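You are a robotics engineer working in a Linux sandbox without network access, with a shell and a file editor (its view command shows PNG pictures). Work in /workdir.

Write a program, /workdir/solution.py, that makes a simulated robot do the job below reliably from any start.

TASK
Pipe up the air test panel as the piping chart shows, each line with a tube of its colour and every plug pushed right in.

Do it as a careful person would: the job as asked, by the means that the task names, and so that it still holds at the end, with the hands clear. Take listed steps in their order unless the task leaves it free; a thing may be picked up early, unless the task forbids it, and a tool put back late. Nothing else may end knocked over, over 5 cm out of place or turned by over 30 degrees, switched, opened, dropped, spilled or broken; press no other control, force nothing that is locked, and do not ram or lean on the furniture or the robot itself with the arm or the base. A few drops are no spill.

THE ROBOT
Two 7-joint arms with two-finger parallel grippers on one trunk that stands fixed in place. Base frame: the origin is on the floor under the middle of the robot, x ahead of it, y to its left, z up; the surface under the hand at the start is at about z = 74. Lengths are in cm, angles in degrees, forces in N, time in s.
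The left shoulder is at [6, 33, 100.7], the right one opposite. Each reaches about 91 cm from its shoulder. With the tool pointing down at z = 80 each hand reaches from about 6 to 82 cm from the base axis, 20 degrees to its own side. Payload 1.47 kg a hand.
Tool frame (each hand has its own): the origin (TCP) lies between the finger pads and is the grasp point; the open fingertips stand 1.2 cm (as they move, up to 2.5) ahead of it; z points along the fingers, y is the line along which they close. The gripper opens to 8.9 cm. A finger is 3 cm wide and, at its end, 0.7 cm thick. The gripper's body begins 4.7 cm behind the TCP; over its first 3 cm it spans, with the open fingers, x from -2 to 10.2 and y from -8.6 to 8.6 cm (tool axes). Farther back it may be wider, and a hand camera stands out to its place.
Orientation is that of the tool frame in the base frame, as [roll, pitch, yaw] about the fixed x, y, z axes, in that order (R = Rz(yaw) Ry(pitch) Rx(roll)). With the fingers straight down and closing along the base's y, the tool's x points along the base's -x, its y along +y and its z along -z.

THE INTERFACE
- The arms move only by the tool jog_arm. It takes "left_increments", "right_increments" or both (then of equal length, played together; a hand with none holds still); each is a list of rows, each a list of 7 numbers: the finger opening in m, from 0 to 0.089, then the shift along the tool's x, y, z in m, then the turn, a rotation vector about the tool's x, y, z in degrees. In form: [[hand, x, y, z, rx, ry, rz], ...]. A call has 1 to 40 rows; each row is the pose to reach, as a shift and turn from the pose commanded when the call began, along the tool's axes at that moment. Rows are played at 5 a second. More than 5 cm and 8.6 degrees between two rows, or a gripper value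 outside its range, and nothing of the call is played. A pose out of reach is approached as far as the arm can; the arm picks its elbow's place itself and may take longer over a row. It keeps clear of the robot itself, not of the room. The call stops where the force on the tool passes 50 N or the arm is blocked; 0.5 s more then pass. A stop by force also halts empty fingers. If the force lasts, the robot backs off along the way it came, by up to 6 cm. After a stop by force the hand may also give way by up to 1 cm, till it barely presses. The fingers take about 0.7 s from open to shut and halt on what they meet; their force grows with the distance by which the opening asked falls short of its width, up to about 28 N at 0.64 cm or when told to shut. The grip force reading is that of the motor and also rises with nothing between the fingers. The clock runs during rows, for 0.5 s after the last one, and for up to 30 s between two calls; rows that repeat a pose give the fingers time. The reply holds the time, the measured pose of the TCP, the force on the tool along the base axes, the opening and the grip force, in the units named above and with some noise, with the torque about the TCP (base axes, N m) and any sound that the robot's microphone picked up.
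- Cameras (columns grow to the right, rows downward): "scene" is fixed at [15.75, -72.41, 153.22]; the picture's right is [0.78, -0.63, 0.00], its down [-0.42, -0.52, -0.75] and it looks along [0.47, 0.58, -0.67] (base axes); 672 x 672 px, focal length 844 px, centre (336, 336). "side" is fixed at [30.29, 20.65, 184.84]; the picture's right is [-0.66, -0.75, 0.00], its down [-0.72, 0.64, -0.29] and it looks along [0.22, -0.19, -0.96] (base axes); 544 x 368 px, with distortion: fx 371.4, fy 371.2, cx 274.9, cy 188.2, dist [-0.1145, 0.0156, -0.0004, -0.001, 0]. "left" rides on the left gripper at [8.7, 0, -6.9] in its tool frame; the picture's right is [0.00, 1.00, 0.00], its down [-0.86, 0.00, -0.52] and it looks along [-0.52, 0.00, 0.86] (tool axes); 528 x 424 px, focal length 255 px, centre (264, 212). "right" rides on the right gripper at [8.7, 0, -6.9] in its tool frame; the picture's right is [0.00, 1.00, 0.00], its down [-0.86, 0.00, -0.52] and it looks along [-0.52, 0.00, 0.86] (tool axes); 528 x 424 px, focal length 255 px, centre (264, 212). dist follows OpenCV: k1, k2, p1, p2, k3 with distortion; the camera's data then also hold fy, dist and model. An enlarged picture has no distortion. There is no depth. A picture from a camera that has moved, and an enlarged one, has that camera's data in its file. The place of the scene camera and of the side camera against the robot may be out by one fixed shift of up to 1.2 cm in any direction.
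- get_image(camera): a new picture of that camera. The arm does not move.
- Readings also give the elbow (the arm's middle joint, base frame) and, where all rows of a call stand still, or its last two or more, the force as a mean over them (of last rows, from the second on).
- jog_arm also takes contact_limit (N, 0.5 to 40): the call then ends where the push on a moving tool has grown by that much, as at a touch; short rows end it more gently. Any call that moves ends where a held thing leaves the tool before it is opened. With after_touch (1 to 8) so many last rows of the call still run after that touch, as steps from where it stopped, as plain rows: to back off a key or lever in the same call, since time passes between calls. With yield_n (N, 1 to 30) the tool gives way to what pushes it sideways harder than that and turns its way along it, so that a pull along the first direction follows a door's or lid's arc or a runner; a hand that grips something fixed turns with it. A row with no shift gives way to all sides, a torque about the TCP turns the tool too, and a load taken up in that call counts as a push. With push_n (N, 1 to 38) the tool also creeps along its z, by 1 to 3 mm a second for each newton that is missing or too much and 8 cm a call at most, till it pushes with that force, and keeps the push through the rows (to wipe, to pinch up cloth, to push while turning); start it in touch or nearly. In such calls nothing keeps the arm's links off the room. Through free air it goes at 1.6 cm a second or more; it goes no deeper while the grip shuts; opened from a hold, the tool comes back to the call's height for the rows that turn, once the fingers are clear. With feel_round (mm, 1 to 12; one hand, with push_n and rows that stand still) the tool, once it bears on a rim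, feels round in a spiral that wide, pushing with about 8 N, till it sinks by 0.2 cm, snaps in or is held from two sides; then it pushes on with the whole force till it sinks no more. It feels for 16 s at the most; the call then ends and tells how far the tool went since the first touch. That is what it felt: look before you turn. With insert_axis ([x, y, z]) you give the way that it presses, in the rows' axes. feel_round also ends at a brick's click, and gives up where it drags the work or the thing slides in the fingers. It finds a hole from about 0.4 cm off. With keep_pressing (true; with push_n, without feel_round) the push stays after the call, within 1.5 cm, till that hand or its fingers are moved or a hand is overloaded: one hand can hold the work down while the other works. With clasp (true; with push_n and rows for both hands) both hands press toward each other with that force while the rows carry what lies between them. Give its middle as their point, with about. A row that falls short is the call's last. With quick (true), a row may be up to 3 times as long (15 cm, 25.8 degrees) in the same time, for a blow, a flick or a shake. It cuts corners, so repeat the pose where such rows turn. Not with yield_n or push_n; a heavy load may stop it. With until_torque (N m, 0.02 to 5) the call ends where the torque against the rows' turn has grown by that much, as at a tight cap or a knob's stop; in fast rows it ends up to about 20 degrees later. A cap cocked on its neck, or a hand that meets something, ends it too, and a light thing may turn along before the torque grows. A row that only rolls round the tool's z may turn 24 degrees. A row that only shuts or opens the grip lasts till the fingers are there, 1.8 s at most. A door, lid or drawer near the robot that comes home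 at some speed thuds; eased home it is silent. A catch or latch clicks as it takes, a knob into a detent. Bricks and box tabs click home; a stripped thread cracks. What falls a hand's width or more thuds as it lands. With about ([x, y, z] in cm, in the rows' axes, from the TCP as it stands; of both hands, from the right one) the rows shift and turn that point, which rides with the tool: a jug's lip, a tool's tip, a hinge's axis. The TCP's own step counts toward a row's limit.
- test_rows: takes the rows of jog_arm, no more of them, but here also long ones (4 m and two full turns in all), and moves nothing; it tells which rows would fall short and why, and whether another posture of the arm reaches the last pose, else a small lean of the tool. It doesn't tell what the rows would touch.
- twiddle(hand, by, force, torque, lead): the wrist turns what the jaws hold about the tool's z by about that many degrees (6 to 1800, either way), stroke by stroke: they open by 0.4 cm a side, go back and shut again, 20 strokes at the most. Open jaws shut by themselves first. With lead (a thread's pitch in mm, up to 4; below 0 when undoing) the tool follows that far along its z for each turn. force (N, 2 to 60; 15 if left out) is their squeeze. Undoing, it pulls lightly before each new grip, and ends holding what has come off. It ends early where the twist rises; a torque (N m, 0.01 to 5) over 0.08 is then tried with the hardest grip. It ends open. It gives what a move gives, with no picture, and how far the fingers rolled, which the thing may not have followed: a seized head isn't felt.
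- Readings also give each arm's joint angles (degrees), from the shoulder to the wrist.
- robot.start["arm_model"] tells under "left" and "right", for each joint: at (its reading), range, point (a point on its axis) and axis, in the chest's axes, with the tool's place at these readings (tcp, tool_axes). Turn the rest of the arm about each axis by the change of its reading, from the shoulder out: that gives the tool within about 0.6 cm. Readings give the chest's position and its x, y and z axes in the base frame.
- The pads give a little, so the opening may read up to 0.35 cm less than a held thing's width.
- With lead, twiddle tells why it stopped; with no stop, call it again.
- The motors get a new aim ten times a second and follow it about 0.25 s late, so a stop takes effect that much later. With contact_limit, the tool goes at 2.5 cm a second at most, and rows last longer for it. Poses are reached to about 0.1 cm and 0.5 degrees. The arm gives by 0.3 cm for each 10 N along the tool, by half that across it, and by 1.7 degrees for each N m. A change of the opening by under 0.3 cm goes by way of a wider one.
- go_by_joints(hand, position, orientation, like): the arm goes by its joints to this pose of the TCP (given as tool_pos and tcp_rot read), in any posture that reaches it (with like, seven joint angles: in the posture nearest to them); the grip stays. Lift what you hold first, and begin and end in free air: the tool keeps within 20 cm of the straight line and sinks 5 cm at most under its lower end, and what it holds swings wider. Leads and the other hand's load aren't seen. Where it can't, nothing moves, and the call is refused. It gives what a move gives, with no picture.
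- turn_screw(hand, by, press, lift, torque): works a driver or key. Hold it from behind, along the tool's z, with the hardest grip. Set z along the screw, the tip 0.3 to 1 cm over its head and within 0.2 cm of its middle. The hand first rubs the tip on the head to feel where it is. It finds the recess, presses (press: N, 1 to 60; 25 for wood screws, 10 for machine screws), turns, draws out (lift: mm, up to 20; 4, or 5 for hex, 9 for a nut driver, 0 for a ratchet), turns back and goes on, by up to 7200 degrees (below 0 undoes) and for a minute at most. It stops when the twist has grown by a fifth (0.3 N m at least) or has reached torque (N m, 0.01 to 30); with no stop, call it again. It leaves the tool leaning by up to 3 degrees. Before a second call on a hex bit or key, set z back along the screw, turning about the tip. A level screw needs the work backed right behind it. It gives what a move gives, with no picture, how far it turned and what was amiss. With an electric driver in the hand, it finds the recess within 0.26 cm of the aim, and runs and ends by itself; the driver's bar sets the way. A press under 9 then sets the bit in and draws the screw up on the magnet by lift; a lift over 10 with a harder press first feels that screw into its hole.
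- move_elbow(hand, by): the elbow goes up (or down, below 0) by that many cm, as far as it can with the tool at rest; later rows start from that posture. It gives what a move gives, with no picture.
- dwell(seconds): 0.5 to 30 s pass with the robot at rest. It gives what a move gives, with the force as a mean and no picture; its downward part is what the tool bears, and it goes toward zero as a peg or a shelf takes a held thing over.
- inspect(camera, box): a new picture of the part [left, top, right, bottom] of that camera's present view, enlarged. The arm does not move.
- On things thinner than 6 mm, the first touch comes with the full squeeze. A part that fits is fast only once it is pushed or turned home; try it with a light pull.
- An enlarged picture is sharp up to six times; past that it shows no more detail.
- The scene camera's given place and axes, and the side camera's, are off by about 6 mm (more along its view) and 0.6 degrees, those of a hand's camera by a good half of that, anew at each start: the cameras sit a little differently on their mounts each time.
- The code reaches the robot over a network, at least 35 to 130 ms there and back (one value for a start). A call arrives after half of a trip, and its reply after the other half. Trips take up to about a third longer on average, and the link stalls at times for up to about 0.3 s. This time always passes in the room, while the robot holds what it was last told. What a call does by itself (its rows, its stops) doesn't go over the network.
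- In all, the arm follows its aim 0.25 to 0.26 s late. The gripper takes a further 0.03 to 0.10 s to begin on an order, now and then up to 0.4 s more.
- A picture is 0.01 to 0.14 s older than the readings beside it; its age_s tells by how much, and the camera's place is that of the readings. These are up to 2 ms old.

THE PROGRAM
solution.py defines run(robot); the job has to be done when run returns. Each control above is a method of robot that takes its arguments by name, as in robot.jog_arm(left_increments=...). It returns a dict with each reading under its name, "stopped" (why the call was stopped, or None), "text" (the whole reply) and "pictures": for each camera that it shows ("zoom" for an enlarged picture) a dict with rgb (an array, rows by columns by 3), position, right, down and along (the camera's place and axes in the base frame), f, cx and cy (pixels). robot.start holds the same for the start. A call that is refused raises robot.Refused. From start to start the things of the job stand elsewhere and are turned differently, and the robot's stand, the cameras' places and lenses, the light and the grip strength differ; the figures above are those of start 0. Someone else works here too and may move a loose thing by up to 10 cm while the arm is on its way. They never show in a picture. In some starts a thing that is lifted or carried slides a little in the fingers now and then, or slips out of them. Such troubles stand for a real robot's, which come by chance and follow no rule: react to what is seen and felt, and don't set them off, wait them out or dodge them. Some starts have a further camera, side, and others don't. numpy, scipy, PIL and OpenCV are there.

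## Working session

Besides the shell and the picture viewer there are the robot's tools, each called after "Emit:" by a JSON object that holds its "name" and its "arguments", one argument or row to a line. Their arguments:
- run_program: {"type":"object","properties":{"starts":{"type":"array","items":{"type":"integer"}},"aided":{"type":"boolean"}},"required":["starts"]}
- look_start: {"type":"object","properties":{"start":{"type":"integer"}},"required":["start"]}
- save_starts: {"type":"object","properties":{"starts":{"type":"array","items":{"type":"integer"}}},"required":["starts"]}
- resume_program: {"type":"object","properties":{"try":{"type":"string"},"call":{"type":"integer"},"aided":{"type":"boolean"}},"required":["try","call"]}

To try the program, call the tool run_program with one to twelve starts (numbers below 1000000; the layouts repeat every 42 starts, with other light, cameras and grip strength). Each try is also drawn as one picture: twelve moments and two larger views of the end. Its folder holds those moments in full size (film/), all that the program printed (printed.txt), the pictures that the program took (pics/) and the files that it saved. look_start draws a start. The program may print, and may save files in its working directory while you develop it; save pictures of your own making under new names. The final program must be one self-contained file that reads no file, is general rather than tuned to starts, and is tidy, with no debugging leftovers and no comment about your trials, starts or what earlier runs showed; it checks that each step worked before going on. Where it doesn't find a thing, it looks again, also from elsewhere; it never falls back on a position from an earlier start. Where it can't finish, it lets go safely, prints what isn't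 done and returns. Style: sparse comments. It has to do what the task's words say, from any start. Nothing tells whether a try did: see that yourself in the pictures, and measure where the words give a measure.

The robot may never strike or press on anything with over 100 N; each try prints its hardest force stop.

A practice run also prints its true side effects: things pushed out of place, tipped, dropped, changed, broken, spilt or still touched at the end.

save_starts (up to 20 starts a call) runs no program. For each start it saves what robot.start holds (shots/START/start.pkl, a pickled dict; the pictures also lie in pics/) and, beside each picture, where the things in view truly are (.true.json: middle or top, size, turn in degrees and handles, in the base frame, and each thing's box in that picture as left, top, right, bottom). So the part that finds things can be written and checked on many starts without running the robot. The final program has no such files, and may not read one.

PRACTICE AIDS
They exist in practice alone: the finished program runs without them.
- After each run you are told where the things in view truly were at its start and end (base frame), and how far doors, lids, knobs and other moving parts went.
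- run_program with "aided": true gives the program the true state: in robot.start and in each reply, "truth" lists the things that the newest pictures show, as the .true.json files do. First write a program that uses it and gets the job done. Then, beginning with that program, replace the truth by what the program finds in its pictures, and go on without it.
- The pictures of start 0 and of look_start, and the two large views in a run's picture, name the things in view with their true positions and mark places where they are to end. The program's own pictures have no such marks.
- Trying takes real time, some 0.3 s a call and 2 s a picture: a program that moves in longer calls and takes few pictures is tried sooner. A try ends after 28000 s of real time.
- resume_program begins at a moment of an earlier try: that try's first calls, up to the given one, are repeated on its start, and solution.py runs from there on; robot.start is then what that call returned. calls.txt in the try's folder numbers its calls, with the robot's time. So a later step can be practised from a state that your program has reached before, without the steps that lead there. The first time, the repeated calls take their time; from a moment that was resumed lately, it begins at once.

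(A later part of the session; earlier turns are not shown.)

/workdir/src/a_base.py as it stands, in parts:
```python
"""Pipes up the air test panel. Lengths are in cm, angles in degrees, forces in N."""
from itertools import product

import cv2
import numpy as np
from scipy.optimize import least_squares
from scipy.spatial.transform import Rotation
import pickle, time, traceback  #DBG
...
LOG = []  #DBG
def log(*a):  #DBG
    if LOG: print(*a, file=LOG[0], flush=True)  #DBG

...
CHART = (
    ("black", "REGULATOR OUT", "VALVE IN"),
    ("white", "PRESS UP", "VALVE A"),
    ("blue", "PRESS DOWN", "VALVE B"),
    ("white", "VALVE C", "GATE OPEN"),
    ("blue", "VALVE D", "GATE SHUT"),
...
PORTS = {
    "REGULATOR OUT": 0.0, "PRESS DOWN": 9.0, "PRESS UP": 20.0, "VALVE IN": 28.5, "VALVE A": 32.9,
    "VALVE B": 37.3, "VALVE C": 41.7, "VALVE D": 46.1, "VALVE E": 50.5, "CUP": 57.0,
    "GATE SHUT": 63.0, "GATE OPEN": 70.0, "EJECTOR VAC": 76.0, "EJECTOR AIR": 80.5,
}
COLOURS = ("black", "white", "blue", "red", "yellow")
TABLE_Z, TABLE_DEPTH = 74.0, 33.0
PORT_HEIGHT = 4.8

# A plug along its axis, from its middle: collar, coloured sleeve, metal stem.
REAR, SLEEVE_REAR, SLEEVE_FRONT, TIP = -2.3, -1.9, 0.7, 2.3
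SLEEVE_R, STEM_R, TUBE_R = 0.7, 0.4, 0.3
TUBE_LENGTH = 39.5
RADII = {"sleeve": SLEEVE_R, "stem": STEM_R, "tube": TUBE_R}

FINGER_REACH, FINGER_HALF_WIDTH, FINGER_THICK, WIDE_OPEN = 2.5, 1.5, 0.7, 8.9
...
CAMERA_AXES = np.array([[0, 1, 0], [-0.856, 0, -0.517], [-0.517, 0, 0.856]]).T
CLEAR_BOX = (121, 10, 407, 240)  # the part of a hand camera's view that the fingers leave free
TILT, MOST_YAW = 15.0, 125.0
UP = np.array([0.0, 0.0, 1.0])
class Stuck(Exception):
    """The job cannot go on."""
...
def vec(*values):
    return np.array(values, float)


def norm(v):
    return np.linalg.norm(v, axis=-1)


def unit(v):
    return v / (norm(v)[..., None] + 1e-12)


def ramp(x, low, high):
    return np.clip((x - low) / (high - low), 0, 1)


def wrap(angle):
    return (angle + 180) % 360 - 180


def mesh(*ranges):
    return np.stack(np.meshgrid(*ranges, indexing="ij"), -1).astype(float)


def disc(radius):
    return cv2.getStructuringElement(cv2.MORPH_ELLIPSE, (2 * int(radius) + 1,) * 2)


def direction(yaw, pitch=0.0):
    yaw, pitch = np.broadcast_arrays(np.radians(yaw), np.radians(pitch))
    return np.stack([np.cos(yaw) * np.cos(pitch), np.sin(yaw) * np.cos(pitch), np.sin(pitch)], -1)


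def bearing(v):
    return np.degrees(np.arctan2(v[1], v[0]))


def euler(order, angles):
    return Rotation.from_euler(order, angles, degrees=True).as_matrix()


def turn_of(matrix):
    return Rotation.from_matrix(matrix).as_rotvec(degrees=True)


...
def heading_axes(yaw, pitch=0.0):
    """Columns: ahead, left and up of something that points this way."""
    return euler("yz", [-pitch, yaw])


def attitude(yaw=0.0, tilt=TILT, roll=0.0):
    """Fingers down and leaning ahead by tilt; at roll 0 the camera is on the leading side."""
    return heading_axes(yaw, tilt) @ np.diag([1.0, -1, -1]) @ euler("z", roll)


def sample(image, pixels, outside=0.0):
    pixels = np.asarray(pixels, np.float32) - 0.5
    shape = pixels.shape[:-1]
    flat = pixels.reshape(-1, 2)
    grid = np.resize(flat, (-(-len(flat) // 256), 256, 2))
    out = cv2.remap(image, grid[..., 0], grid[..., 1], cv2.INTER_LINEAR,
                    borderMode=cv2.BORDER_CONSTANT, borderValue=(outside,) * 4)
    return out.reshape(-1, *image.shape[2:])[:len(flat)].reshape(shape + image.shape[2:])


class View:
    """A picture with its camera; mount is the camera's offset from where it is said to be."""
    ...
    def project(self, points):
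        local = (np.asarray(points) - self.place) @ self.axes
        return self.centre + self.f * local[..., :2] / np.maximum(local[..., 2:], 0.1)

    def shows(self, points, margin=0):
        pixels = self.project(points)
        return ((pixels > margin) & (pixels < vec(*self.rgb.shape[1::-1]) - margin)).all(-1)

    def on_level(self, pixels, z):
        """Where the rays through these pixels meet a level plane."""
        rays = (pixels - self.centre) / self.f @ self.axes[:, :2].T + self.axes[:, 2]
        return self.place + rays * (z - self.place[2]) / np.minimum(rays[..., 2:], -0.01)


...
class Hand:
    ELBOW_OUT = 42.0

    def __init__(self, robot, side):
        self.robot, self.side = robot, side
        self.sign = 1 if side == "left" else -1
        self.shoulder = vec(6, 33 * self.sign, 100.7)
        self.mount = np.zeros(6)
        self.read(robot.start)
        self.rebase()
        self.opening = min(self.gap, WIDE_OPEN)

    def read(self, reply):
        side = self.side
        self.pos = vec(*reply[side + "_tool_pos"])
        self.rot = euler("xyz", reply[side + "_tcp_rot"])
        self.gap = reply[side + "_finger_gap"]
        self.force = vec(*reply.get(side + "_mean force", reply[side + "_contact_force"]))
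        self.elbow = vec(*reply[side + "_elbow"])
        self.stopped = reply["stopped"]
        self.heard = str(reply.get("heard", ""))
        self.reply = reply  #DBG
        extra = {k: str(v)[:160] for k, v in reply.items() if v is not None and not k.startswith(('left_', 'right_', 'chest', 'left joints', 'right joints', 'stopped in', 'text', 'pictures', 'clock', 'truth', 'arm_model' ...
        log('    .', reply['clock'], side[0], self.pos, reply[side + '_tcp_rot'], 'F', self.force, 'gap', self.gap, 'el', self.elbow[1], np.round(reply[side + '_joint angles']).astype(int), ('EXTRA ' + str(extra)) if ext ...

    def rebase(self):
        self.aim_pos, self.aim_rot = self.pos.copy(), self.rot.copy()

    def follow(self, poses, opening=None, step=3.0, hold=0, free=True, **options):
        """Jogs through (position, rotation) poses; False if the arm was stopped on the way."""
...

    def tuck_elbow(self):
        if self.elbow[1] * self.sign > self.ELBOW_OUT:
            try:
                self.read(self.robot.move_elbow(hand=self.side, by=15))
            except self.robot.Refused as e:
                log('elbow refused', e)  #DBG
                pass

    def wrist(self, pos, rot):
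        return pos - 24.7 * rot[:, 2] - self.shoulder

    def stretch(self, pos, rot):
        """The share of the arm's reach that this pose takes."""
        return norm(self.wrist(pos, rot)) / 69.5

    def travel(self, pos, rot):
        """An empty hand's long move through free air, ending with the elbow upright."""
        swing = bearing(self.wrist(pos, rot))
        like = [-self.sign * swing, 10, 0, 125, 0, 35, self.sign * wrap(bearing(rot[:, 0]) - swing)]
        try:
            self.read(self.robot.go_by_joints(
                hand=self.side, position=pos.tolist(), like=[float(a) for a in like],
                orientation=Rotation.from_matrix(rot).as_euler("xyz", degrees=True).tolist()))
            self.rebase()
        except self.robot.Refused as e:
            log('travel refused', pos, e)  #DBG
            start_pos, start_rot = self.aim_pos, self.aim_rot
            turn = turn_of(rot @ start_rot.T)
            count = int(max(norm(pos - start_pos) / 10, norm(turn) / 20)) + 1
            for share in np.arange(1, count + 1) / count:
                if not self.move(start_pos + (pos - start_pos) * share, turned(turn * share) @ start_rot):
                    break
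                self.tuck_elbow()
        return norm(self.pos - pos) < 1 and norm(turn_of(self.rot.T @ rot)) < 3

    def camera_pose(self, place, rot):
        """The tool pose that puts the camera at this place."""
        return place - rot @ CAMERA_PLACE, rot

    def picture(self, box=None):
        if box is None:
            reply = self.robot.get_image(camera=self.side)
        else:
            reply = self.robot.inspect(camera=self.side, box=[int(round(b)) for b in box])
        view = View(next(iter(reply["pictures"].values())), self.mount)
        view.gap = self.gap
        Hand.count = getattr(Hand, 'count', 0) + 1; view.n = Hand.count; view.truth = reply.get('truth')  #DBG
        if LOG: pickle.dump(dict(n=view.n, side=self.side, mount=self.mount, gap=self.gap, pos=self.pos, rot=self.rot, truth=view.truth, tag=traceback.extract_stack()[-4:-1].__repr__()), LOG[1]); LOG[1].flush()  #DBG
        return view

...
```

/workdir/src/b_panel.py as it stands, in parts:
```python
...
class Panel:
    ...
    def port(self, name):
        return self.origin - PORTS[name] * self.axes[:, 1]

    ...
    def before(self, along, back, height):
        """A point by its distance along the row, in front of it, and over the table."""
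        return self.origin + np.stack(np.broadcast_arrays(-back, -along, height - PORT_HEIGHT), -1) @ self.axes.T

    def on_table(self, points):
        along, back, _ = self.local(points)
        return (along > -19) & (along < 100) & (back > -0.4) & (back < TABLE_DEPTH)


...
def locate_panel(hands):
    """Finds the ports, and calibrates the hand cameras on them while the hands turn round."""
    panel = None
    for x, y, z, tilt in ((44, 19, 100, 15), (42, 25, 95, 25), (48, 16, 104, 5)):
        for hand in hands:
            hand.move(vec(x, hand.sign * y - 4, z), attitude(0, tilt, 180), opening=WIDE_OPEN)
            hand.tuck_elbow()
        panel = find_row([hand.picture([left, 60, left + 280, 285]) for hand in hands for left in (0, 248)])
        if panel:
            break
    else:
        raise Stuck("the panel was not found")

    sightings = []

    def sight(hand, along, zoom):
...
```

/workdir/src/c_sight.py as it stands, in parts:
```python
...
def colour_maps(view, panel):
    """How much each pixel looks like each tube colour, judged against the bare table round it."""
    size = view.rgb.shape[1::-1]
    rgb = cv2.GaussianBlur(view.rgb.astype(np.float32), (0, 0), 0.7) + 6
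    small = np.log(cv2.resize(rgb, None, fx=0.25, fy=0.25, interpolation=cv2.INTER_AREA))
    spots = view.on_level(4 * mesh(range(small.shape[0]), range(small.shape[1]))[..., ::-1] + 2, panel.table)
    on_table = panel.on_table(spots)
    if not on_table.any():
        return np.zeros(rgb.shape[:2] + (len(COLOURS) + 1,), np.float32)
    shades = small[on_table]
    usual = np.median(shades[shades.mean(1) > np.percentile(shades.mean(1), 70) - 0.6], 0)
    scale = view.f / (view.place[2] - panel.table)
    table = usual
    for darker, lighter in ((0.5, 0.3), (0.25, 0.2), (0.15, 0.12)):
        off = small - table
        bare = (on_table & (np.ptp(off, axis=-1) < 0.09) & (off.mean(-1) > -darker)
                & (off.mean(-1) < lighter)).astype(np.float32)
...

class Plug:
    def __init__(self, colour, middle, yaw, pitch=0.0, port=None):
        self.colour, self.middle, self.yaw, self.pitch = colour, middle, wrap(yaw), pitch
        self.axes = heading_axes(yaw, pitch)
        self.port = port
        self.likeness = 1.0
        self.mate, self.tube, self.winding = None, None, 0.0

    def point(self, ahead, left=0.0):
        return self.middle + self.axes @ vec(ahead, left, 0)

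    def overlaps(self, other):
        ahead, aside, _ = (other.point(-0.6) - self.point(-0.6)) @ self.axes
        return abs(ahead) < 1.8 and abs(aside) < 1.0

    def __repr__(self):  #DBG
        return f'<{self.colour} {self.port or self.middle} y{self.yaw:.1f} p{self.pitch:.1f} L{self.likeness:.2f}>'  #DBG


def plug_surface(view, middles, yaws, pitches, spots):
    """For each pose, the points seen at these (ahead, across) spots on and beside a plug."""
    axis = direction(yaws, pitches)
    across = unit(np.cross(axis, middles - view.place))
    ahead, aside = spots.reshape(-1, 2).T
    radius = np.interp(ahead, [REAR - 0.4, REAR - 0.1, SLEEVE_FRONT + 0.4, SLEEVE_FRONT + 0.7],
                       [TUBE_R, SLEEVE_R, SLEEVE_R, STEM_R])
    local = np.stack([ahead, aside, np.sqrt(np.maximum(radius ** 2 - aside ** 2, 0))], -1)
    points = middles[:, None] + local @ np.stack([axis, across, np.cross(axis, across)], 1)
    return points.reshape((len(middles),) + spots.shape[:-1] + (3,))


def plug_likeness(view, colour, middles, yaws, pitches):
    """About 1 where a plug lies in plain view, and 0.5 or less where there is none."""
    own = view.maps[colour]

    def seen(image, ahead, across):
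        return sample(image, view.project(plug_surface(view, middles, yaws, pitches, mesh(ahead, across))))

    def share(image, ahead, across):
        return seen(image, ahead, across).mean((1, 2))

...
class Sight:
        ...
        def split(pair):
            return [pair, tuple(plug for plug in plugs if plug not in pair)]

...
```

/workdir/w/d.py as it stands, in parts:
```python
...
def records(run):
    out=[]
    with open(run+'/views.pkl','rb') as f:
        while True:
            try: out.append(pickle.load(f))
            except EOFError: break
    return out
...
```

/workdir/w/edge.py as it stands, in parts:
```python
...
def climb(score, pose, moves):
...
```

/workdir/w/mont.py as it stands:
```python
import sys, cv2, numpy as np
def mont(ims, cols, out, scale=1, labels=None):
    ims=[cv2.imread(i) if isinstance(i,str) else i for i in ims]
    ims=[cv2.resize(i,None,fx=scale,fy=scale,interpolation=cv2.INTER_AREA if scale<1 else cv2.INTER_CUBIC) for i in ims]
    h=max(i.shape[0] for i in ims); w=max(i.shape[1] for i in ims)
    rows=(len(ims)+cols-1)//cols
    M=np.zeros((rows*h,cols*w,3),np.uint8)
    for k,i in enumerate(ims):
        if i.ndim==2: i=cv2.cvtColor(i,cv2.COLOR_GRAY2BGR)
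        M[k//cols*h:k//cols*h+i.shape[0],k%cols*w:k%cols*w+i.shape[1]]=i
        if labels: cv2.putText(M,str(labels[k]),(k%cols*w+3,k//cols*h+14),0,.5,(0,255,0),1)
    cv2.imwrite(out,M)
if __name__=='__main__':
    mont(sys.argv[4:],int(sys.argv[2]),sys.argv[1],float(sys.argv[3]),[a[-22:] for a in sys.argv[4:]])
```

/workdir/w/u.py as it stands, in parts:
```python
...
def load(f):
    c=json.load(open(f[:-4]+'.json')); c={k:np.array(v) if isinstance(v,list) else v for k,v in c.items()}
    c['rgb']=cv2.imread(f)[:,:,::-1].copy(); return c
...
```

View /tmp/a.png

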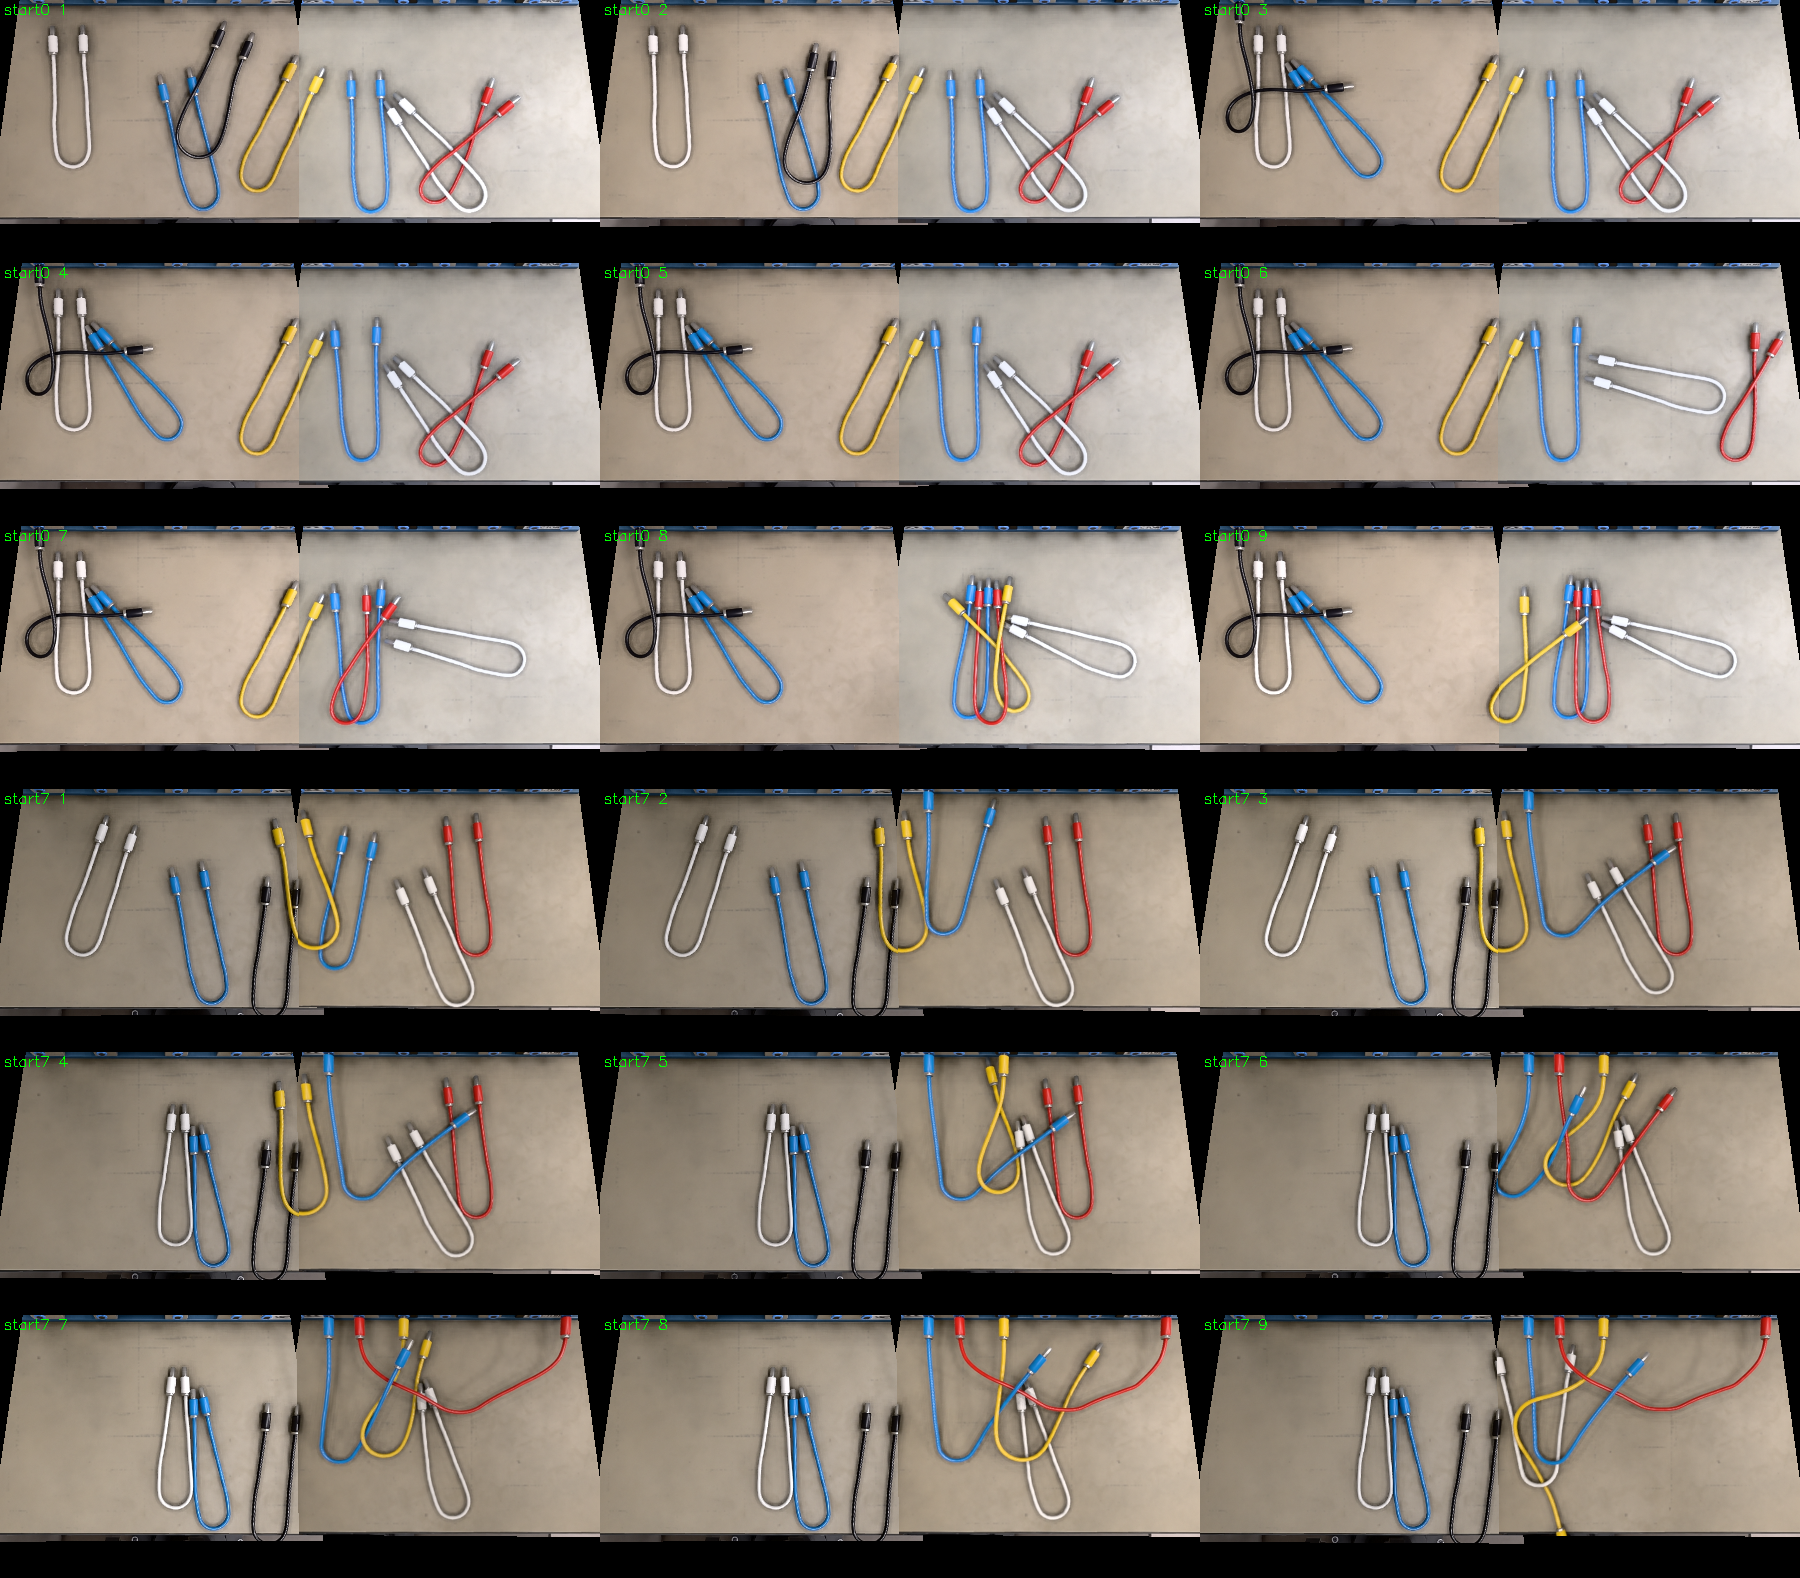

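```bash
cd /workdir && ./py - <<'EOF'
from d import *
from S import *
import re
rows=[]
for f in glob.glob('runs/012_*/log.txt'):
    for line in open(f):
        m=re.match(r'\s+\. (\S+) (\w) \[([^\]]*)\] \[([^\]]*)\] F .* el (\S+) \[([^\]]*)\]',line)
        if m:
            s=1 if m[2]=='l' else -1
            pos=np.array(m[3].split(),float); rot=euler('xyz',[float(x) for x in m[4].split(',')]); J=np.array(m[6].split(),float)
            w=pos-24.7*rot[:,2]-vec(6,33*s,100.7)
            rows.append([np.hypot(*w[:2]),w[2],s*w[1],s*float(m[5]),*J,*pos])
R=np.array(rows); R=R[np.unique(R[:,:3].round(0),axis=0,return_index=True)[1]]
print(len(R)); ok=abs(R[:,6])<15
for lo in range(15,70,4):
    k=ok&(R[:,0]>=lo)&(R[:,0]<lo+4)&(R[:,1]<16)
    if k.any(): print(lo,k.sum(),'j2',R[k,5].min(),R[k,5].max(),'j4',R[k,7].min(),R[k,7].max(), 'j6',R[k,9].min(),R[k,9].max())
k=R[:,3]>39; print(R[k].round(0).astype(int))
st=pickle.load(open('shots/0/start.pkl','rb'))
am=st['arm_model']['left']; print(am if len(str(am))<2500 else str(am)[:2500])
EOF
grep -h "refused" runs/012_*/log.txt | cut -c1-200 | sort | uniq -c | sort -rn | head
```

```text
1140
15 2 j2 -64.0 -59.0 j4 175.0 180.0 j6 45.0 55.0
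23 4 j2 -40.0 4.0 j4 162.0 168.0 j6 -33.0 47.0
27 7 j2 -30.0 6.0 j4 145.0 162.0 j6 12.0 54.0
31 30 j2 -25.0 14.0 j4 134.0 158.0 j6 -13.0 53.0
35 67 j2 -16.0 21.0 j4 129.0 150.0 j6 -10.0 56.0
39 115 j2 -8.0 22.0 j4 128.0 146.0 j6 -5.0 55.0
43 132 j2 -2.0 26.0 j4 123.0 136.0 j6 -2.0 61.0
47 130 j2 5.0 34.0 j4 114.0 127.0 j6 -1.0 59.0
51 79 j2 12.0 34.0 j4 105.0 118.0 j6 16.0 67.0
55 57 j2 20.0 40.0 j4 95.0 108.0 j6 21.0 70.0
59 12 j2 37.0 44.0 j4 86.0 96.0 j6 29.0 47.0
63 1 j2 43.0 43.0 j4 83.0 83.0 j6 49.0 49.0
[[  18   10  -14   49   45  -59    5  180   -2   45   26   23   16   87]
 [  18   14  -14   50   45  -64    5  175   -2   55   24   23   16   91]
 [  22   10  -21   46   52  -45   15  174    2   39   38   20   10   87]
 [  24   33  -12   41   27  -47    1  138   -9   71   29   35  -21  110]
 [  27   -3    8   41  -39   21   18  162  -17  -49   -9   50  -41   82]
 [  30   -3    3   46  -74   25   65  140 -163   20  140   55  -36   82]
 [  30   33  -21   42   45  -35    0  131  -15   70   48   35   12  110]
 [  30   34  -16   39   31  -34    0  128   -9   72   32   39   18  111]
 [  30   34  -15   39   31  -34   -1  129   -9   72   32   39   18  111]
 [  30   38  -12   47   65  -39  -25  118  -16   97 -137   33  -21  114]
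 [  31   -3    7   44  -49   27   36  155   -2  -45  -20   55  -40   82]
 [  33   23  -10   54   86  -51  -52  137  -50   73 -125   44  -23  100]
 [  33   34  -21   39   39  -28    0  124  -11   72   40   39   12  111]
 [  33   34  -20   39   41  -28   -3  125  -12   72   41   39   13  111]
 [  35    0   14   42  -53   17   24  150  -36  -16    4   51  -47   79]
 [  35    2   14   43  -72   15   41  149  -43   -9   10   51  -47   81]
 [  35   11   14   46 -128   28  103  147  -48   16   13   51  -47   91]
 [  35   34  -17   43   64  -29  -25  120  -12   87 -138   36  -16  110]
 [  35   35  -18   42   62  -27  -23  116  -10   89 -139   36  -15  111]
 [  36   33  -19   41   61  -25  -23  118   -9   85 -139   37   14  109]
 [  37   31   -7   52   89  -47  -52  119  -35   94 -134   42  -26  107]
 [  39    2   13   44  -59   20   34  140  -42   -4   13   55  -47   81]
 [  39   11   -8   39  -41   28   72  114  124  -35 -136   56  -22   91]
 [  40    2   14   44  -59   21   34  138  -41   -3   12   56  -47   81]
 [  41    2   13   44  -60   22   36  138  -41   -2   12   56  -46   81]
 [  41    2   14   44  -58   22   34  137  -41   -2   13   56  -47   81]
 [  42    1   18   41  -43   17   19  139    3   11  -28   50  -51   77]
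 [  42    2   14   45  -57   23   34  136  -41   -2   12   57  -46   81]
 [  43    2   14   45  -57   24   35  133  -40    1   12   58  -47   81]
 [  47    4   18   41  -39   19   18  128   -1   20  -22   56  -51   81]
 [  48    4   18   41  -38   20   17  126   -1   21  -21   57  -51   81]
 [  48    5   19   41  -39   18   17  126    0   22  -23   56  -52   82]
 [  49    4   18   41  -37   21   17  124   -2   22  -20   57  -51   81]
 [  50    4   18   41  -37   22   17  122   -2   24  -20   58  -51   81]
 [  51    4   18   41  -36   24   16  120   -2   25  -19   59  -51   81]
 [  58    1   24   40  -18   35   -6  101   20   54 -136   58  -51   78]
 [  58    2   24   40  -18   34   -7  101   20   56 -136   58  -51   79]]
{'at': [61.18, -24.57, -22.55, 118.08, -9.21, 84.87, -138.68], 'range': [[-175.0, 175.0], [-116.0, 118.0], [-175.0, 175.0], [-3.0, 181.0], [-175.0, 175.0], [-95.0, 178.0], [-175.0, 175.0]], 'point': [[6.0, 33.0, 0.0], [6.0, 33.0, 0.0], [0.13, 43.67, 26.65], [4.02, 40.78, 28.66], [30.97, 18.74, 33.22], [30.97, 18.74, 33.22], [36.68, 13.72, 23.52]], 'axis': [[0.0, 0.0, -1.0], [0.8761, 0.4821, 0.0], [0.2004, -0.3643, -0.9095], [0.641, 0.7508, -0.1595], [-0.748, 0.6576, 0.0894], [0.6603, 0.751, 0.0], [0.0, 0.0, 1.0]], 'slides': [False, False, False, False, False, False, False], 'tcp': [36.68, 13.72, 8.54], 'tool_axes': [[-1.0, 0.0, 0.0], [0.0, 1.0, 0.0], [0.0, 0.0, -1.0]]}
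```

```bash
cd /workdir && grep -h -E "nudge|PLUGGED" runs/012_start7/log.txt | head -52 | cut -c1-90; cat w/e.py | head -60; ./py - <<'EOF'
from d import *
R=records('runs/012_start7'); t=R[40]['truth']; print([x['name'] for x in t]); print(t[:2])
EOF
ls runs/012_start7; cat runs/012_start7/printed.txt | head -30 | cut -c1-300
```

```text
   nudge [-0.35 -0.02 -0.05] [-0.02  0.08 -0.2 ] 1.42 
   nudge [ 0.2  -0.01  0.06] [-0.01 -0.16  0.4 ] 1.42 
   nudge [ 0.29  0.06 -0.  ] [-3.76 -0.15  1.61] 1.42 
   nudge [0.53 0.07 0.03] [-2.45  1.61  1.38] 1.42 
   nudge [ 0.67  0.05 -0.06] [-4.39  1.24  1.7 ] 1.42 
   nudge [ 0.99  0.07 -0.05] [-3.73  1.5   0.79] 1.42 
   nudge [ 1.06  0.06 -0.06] [-7.41  1.22  2.73] 1.42 
   nudge [ 1.15  0.06 -0.05] [-8.64  2.11  2.52] 1.42 
   nudge [ 1.21  0.07 -0.1 ] [-12.68   1.76   3.66] 1.42 
   nudge [ 1.3   0.08 -0.19] [-15.66   1.22   3.17] 1.42 
   nudge [ 1.4   0.08 -0.19] [-18.12   1.5    2.41] 1.42 
   nudge [ 1.75  0.07 -0.12] [-14.38   3.17  -0.24] 1.42 snap
   nudge [ 1.76  0.07 -0.12] [-18.31   3.73   0.3 ] 1.42 
   nudge [ 1.76  0.07 -0.08] [-6.36  6.22 -6.64] 1.42 
   nudge [1.73 0.06 0.06] [  3.04   7.93 -10.9 ] 1.42 
   nudge [1.74 0.06 0.06] [  3.71   9.06 -10.33] 1.42 
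   PLUGGED VALVE D snap True depth 1.76 aside (0, 0) pull -3.7 [1.74 0.06 0.06]
   nudge [1.74 0.06 0.07] [ 1.34  8.33 -9.21] 1.42 
   nudge [-0.36 -0.01 -0.06] [ 0.4   0.31 -0.3 ] 1.36 
   nudge [ 0.23  0.03 -0.02] [-0.62  1.2  -0.17] 1.36 
   nudge [ 0.39  0.07 -0.06] [-1.44  1.57 -0.31] 1.36 
   nudge [ 0.54  0.06 -0.05] [-3.29  1.8   0.13] 1.36 
   nudge [ 0.83  0.03 -0.04] [-3.2   2.23 -0.76] 1.36 
   nudge [ 1.01  0.07 -0.05] [-4.45  1.59 -0.94] 1.36 
   nudge [ 1.12  0.05 -0.06] [-8.17  2.86  0.95] 1.36 
   nudge [ 1.16  0.02 -0.13] [-10.46   2.58   0.57] 1.36 
   nudge [ 1.29  0.   -0.14] [-13.38   2.3    0.31] 1.36 
   nudge [ 1.66  0.02 -0.13] [-10.95   2.43  -1.03] 1.36 snap
   nudge [ 1.67  0.03 -0.14] [-15.57   2.48  -0.18] 1.36 
   nudge [1.68 0.01 0.06] [-3.16  3.68 -6.09] 1.36 
   nudge [ 1.66 -0.    0.14] [ 2.28  3.82 -7.64] 1.36 
   nudge [1.65 0.01 0.18] [ 3.86  3.83 -7.5 ] 1.36 
   PLUGGED GATE SHUT snap True depth 1.67 aside (0, 0) pull -3.9 [1.65 0.01 0.18]
   nudge [1.65 0.01 0.17] [-2.25  4.19 -2.16] 1.36 
   nudge [-0.3  -0.03  0.09] [ 0.07 -0.29 -0.14] 1.4 
   nudge [ 0.2   0.03 -0.03] [-2.97  1.35  0.04] 1.4 
   nudge [ 0.51  0.09 -0.03] [-2.35  1.93 -0.69] 1.4 
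   nudge [ 0.6   0.01 -0.07] [-4.21  2.52 -0.59] 1.4 
   nudge [ 0.89  0.05 -0.05] [-3.22  2.44 -1.15] 1.4 
   nudge [ 1.01  0.05 -0.06] [-6.06  2.66  0.  ] 1.4 
   nudge [ 1.13  0.   -0.07] [-8.42  3.8  -0.19] 1.4 
   nudge [ 1.18 -0.04 -0.11] [-11.8    3.79   1.23] 1.4 
   nudge [ 1.25  0.01 -0.16] [-14.3    3.29   0.82] 1.4 
   nudge [ 1.7   0.03 -0.07] [-10.02   2.71  -2.02] 1.4 snap
   nudge [ 1.74  0.04 -0.07] [-14.63   3.75  -0.15] 1.4 
   nudge [ 1.73  0.01 -0.09] [-17.97   4.78  -0.33] 1.4 
   nudge [ 1.73  0.02 -0.01] [-7.23  3.34 -5.6 ] 1.4 
   nudge [1.72 0.06 0.13] [ 2.43  2.21 -8.24] 1.4 
   nudge [1.72 0.05 0.15] [ 1.78  3.2  -7.38] 1.4 
   nudge [1.72 0.06 0.15] [ 4.36  2.84 -5.68] 1.4 
   PLUGGED PRESS UP snap True depth 1.73 aside (0, 0) pull -4.4 [1.72 0.06 0.15]
   nudge [1.72 0.05 0.14] [-3.36  4.55 -1.22] 1.4 


def run(robot):
    LOG.extend([open('log.txt','w'),open('views.pkl','wb')])
    j=Piping(robot); j.panel=p=locate_panel(j.hands); L,R=j.hands
    pickle.dump((p.origin,p.yaw),open('panel.pkl','wb'))
    sight=j.survey()
    plug,port=[m for m in j.moves(sight,'red') if m[1]=='EJECTOR AIR'][0]
    grip=best_grip(sight,[R],plug,port,[])
    j.take(grip)
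    def snap(tag):
        w=R.picture()
        me=R.pos+R.rot@vec(.86,0,2.62)
        log('SNAP',tag,w.n,[(vec(*t['centre'])-me,(t['yaw']+180)%180-90,t.get('tilt')) for t in w.truth if t['name']=='red plug' and t['centre'][2]<77])
    for h in (9.3,7):
      for ang in (0,25,45,65):
        end=vec(90,5); d=vec(np.cos(np.radians(ang)),-np.sin(np.radians(ang)))
        st=end-15*d
        R.follow([(p.before(78,st[1]+2,h),attitude()),(p.before(68,st[1]+2,h),attitude())],step=2); snap('inward')
        R.follow([(p.before(*st,h),attitude()),(p.before(*end,h),attitude())],step=1.5); snap((h,ang))
['black air tube', 'black plug', 'black plug', 'white air tube', 'white plug', 'white plug', 'blue air tube', 'blue plug', 'blue plug', 'white air tube', 'white plug', 'white plug', 'blue air tube', 'blue plug', 'blue plug', 'red air tube']
[{'name': 'black air tube', 'centre': [35.0, -6.2, 74.4], 'corners': [[44.1, -9.5, 74.7], [44.6, -4.7, 74.7], [27.5, -3.5, 74.3], [27.1, -7.3, 74.3]], 'top_z': 74.7}, {'name': 'black plug', 'centre': [46.9, -5.0, 74.7], 'size': [1.4, 1.4, 4.6], 'yaw': -96.0, 'tilt': 90, 'foot_top_z': [74.0, 75.4]}]
calls.txt
film
film.png
log.txt
panel.pkl
pics
printed.txt
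solution.py
views.pkl
Not done: []
```

```bash
cd /workdir && mkdir -p old && cp -r src old/src012 && python3 - <<'EOF'
import re
s=open('src/a_base.py').read()
s=s.replace('''from itertools import product

import cv2
import numpy as np
from scipy.optimize import least_squares
''','''from functools import lru_cache
from itertools import product

import cv2
import numpy as np
from scipy.ndimage import gaussian_filter
from scipy.optimize import least_squares
from scipy.spatial import cKDTree
''')
s=s.replace('''TABLE_Z, TABLE_DEPTH = 74.0, 33.0
PORT_HEIGHT = 4.8

# A plug along its axis, from its middle: collar, coloured sleeve, metal stem.
REAR, SLEEVE_REAR, SLEEVE_FRONT, TIP = -2.3, -1.9, 0.7, 2.3
SLEEVE_R, STEM_R, TUBE_R = 0.7, 0.4, 0.3
TUBE_LENGTH = 39.5
RADII = {"sleeve": SLEEVE_R, "stem": STEM_R, "tube": TUBE_R}
''','''MATERIALS = COLOURS + ("metal",)
TABLE_Z, TABLE_DEPTH = 74.0, 33.0
PORT_HEIGHT, ARCH_HEIGHT, CARRY_HEIGHT = 4.8, 4.2, 8.0

# A plug along its axis, from the middle of its coloured sleeve: collar, sleeve, metal stem.
REAR, SLEEVE, TIP = -1.7, 1.3, 2.9
COLLAR_R, SLEEVE_R, STEM_R, TUBE_R = 0.62, 0.7, 0.4, 0.3
RADII = {"sleeve": SLEEVE_R, "stem": STEM_R, "tube": TUBE_R}
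TUBE_LENGTH = 39.5
TRAIL = 15.0  # how far a tube's free end lags behind the end that is led along
''')
s=s.replace('CLEAR_BOX = (121, 10, 407, 240)','CLEAR_BOX = np.array([120, 0, 408, 232])')
a=s.index('    ELBOW_OUT = 42.0\n\n'); s=s[:a]+s[a+len('    ELBOW_OUT = 42.0\n\n'):]
s=s.replace('''        self.mount = np.zeros(6)
        self.read(robot.start)''','''        self.mount = np.zeros(6)
        self.heard = ""
        self.read(robot.start)''')
s=s.replace('''        self.elbow = vec(*reply[side + "_elbow"])
''','''        self.elbow = vec(*reply[side + "_elbow"])  #DBG
''')
s=s.replace('''        self.heard = str(reply.get("heard", ""))''','''        self.heard += str(reply.get("heard") or "")''')
a=s.index('    def tuck_elbow'); b=s.index('    def wrist')
s=s[:a]+s[b:]
a=s.index('    def travel'); b=s.index('    def camera_pose')
s=s[:a]+'''    def reaches(self, pos, rot):
        """Not too far, and not so near that the elbow would fold out to the wall on the left."""
        wrist = self.wrist(pos, rot)
        return self.stretch(pos, rot) < 1 and wrist[0] > 11 and norm(wrist[:2]) > 21 + 8 * ramp(-wrist[1], 0, 20)

    def travel(self, pos, rot):
        """An empty hand's long move through free air, ending with the elbow upright."""
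        swing = bearing(self.wrist(pos, rot))
        like = [-self.sign * swing, 10, 0, 125, 0, 35, self.sign * wrap(bearing(rot[:, 0]) - swing)]
        try:
            self.read(self.robot.go_by_joints(
                hand=self.side, position=pos.tolist(), like=[float(a) for a in like],
                orientation=Rotation.from_matrix(rot).as_euler("xyz", degrees=True).tolist()))
            self.rebase()
        except self.robot.Refused:
            log('travel refused', pos, traceback.format_exc()[-300:])  #DBG
            self.move(pos, rot)

'''+s[b:]
s=s.replace('''        view = View(next(iter(reply["pictures"].values())), self.mount)
        view.gap = self.gap
''','''        self.heard += str(reply.get("heard") or "")
        if reply.get('heard'): log('EXTRA in picture', reply['heard'])  #DBG
        view = View(next(iter(reply["pictures"].values())), self.mount)
''')
s=s.replace('''def sample(image''','''def climb(score, start, moves):
    """The nearest peak of score, reached by ever finer combinations of these moves."""
    moves = mesh(*[(0, -1, 1)] * len(moves)).reshape(-1, len(moves)) @ moves
    for scale in (1, 0.4, 0.16):
        for _ in range(8):
            best = score(start + scale * moves).argmax()
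            start = start + scale * moves[best]
            if best == 0:
                break
    return start


def sample(image''')
open('src/a_base.py','w').write(s)
s=open('src/b_panel.py').read()
s=s.replace('                hand.tuck_elbow()\n','').replace('            hand.tuck_elbow()\n','')
open('src/b_panel.py','w').write(s)

s=open('src/c_sight.py').read()
s=s[:s.index('class Plug:')].replace('(len(COLOURS) + 1,)','(len(MATERIALS),)')+'''class Plug:
    """pose holds the middle of the sleeve, and the yaw and pitch of the way the plug points."""

    def __init__(self, colour, pose, likeness=1.0, port=None):
        self.colour, self.likeness, self.port = colour, likeness, port
        self.mate, self.tube, self.winding = None, None, 0.0
        self.place(pose)

    def place(self, pose):
        self.pose = pose
        self.middle, self.yaw, self.pitch = pose[:3], wrap(pose[3]), pose[4]
        self.axes = heading_axes(self.yaw, self.pitch)

    def point(self, ahead):
        return self.middle + ahead * self.axes[:, 0]

    def overlaps(self, other):
        ahead, aside, _ = (other.middle - self.middle) @ self.axes
        return abs(ahead) < 1.8 and abs(aside) < 1.0

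    def __repr__(self):  #DBG
        return f'<{self.colour} {self.port or self.middle} y{self.yaw:.1f} p{self.pitch:.1f} L{self.likeness:.2f}>'  #DBG


def plug_frames(view, poses):
    """For each pose, rows: along the plug, across it as the view shows it, and toward the camera."""
    axis = direction(poses[:, 3], poses[:, 4])
    across = unit(np.cross(axis, poses[:, :3] - view.place))
    return np.stack([axis, across, np.cross(axis, across)], 1)


def plug_pixels(view, poses, spots):
    """For each pose, the pixels that show these (ahead, across) spots on and beside the plug."""
    ahead, aside = spots.reshape(-1, 2).T
    radius = np.interp(ahead, [REAR - 0.4, REAR - 0.1, SLEEVE + 0.4, SLEEVE + 0.7],
                       [TUBE_R, SLEEVE_R, SLEEVE_R, STEM_R])
    local = np.stack([ahead, aside, np.sqrt(np.maximum(radius ** 2 - aside ** 2, 0))], -1)
    return view.project(poses[:, None, :3] + local @ plug_frames(view, poses)).reshape((-1,) + spots.shape)


def plug_likeness(view, colour, poses):
    """About 1 where a plug lies in plain view, and 0.5 or less where there is none."""
    own = view.maps[colour]

    def seen(image, ahead, across):
        return sample(image, plug_pixels(view, poses, mesh(ahead, across)))

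    def share(image, ahead, across):
        return seen(image, ahead, across).mean((1, 2))

    along = np.linspace(0.2 - SLEEVE, SLEEVE - 0.2, 6)
    allowed = np.maximum(own, 0.6 * view.covers[colour])
    tube = seen(allowed, [-2.2, -2.7, -3.3, -3.9], [-0.2, 0, 0.2]).max(2).mean(1)
    return (share(allowed, along, [-0.5, -0.3, 0, 0.3, 0.5])
            - 0.4 * share(own, along, [-0.95, 0.95])
            - 0.2 * share(own, [1.7, 2.1], [-0.6, 0.6])
            - 0.15 * share(own, [-1.5], [-0.45, 0, 0.45])
            - 0.15 * share(own, [-2.0, -2.4], [-0.6, 0.6])
            - 0.15 * share(own, [3.3, 3.7], [-0.15, 0.15])
            - (0.1 if colour == "white" else 0.4) * share(own, [1.8, 2.2, 2.6], [-0.2, 0, 0.2])
            - 0.3 * (1 - tube))


def fit_lying(view, plug):
    """Fits the sleeve's outline in one view, taking the plug to lie flat on the table."""
    spots = mesh(np.arange(-1.65, 1.7, 0.1), np.arange(-1.05, 1.1, 0.1)).reshape(-1, 2)
    inside = np.minimum(SLEEVE - abs(spots[:, 0]), SLEEVE_R - abs(spots[:, 1]))
    weights = inside * np.exp(-(inside / 0.22) ** 2)
    weights /= np.where(weights > 0, weights[weights > 0].sum(), -weights[weights < 0].sum())
    image = np.maximum(view.maps[plug.colour], 0.4 * view.covers[plug.colour])
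    pose = climb(lambda poses: sample(image, plug_pixels(view, poses, spots)) @ weights,
                 plug.pose, np.diag([0.15, 0.15, 0, 4, 0])[[0, 1, 3]])
    return Plug(plug.colour, pose, plug_likeness(view, plug.colour, pose[None])[0])


def plug_edges():
    """Rows: a point on an edge, the way across that edge, and the way that an end face there looks."""
    edges = []
    for first, last, radius in ((0.2 - SLEEVE, SLEEVE - 0.2, SLEEVE_R), (SLEEVE + 0.35, TIP - 0.2, STEM_R)):
        for ahead, side in product(np.arange(first, last + 0.01, 0.2), (-1, 1)):
            edges.append((ahead, side * radius, 0.03 * radius, 0, 1, 0))
    for ahead, radius, facing, angles in (
            (REAR, COLLAR_R, -1, (-55, -40, 40, 55)), (-SLEEVE, COLLAR_R, 0, range(-45, 46, 15)),
            (SLEEVE, SLEEVE_R - 0.07, 1, (-60, -50, -40, 40, 50, 60)), (SLEEVE, STEM_R, 0, range(-40, 41, 20)),
            (TIP, STEM_R - 0.07, 1, range(-40, 41, 20))):
        edges += [(ahead, radius * np.sin(a), radius * np.cos(a), 1, 0, facing) for a in np.radians(angles)]
    return np.array(edges)


def edge_score(view, near, width):
    """A function that tells for plug poses how sharply their edges show in this view."""
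    image = cv2.GaussianBlur(np.log(view.rgb.astype(np.float32) + 40), (0, 0), 0.7 * width * view.f / view.depth(near))
    edges = plug_edges()

    def score(poses):
        frames = plug_frames(view, poses)
        camera_ahead = ((view.place - poses[:, :3]) * frames[:, 0]).sum(-1)
        local = np.repeat(edges[None, :, :3], len(poses), 0)
        local[..., 2] *= np.where((camera_ahead[:, None] - edges[:, 0]) * edges[:, 5] > 0, -1, 1)
        points, across = poses[:, None, :3] + local @ frames, width * edges[:, 3:5] @ frames[:, :2]
        step = norm(sample(image, view.project(points + across)) - sample(image, view.project(points - across)))
        return (step / (step + 0.25)).mean(1)

    return score


def lowest_point(poses):
    slope = np.sin(np.radians(poses[..., 4]))
    return poses[..., 2] + np.minimum(-SLEEVE * abs(slope) - SLEEVE_R, TIP * slope - STEM_R)


class Sight:
    """What some views show of the table in front of the panel."""

    def __init__(self, views, panel):
        self.views, self.panel = views, panel
        for view in views:
            maps = colour_maps(view, panel)
            view.maps = {name: maps[..., k].copy() for k, name in enumerate(MATERIALS)}
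            view.covers = {colour: np.max([view.maps[other] for other in COLOURS[2:] if other != colour], 0)
                           for colour in COLOURS}
            view.maps["any"] = maps.max(-1)

    def best_view(self, points, near=None):
        """For each point, the number of the view that shows it from most nearly above it (or near), or -1."""
        near = points if near is None else near
        away = np.array([np.where(view.shows(points, 2), norm((near - view.place)[..., :2]), np.inf)
                         for view in self.views])
        return np.where(np.isfinite(away.min(0)), away.argmin(0), -1)

    def view_of(self, point):
        return self.views[self.best_view(point)]

    def share(self, name, points, unseen=0.0, near=None):
        best, out = self.best_view(points, near), np.full(points.shape[:-1], unseen, np.float32)
        for k, view in enumerate(self.views):
            if (best == k).any():
                out[best == k] = sample(view.maps[name], view.project(points[best == k]))
        return out

    def pass_over(self, points, radius, views):
        """From now on takes what runs through these points for mere cover."""
        for view in views:
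            mask = np.zeros_like(view.maps["any"])
            width = 2 * radius * view.f / view.depth(points[0])
            cv2.polylines(mask, [view.project(points).astype(np.int32)], False, 1, int(width) + 2)
            for name in MATERIALS:
                view.maps[name] *= 1 - mask
            for colour in COLOURS:
                view.covers[colour] = np.maximum(view.covers[colour], mask)

    def plugs(self, colour):
        """What looks like a loose plug of this colour, likeliest first."""
        panel = self.panel
        grid = panel.before(*mesh(np.arange(-19, 100, 0.2), np.arange(-1, TABLE_DEPTH + 2, 0.2)).T, SLEEVE_R)
        core = cv2.filter2D(self.share(colour, grid), -1, disc(3) / disc(3).sum())
        tried = mesh([-0.35, 0, 0.35], [-0.35, 0, 0.35], [0], np.arange(0, 360, 12), [0]).reshape(-1, 5)
        guesses = []
        while core.max() > 0.35 and len(guesses) < 110:
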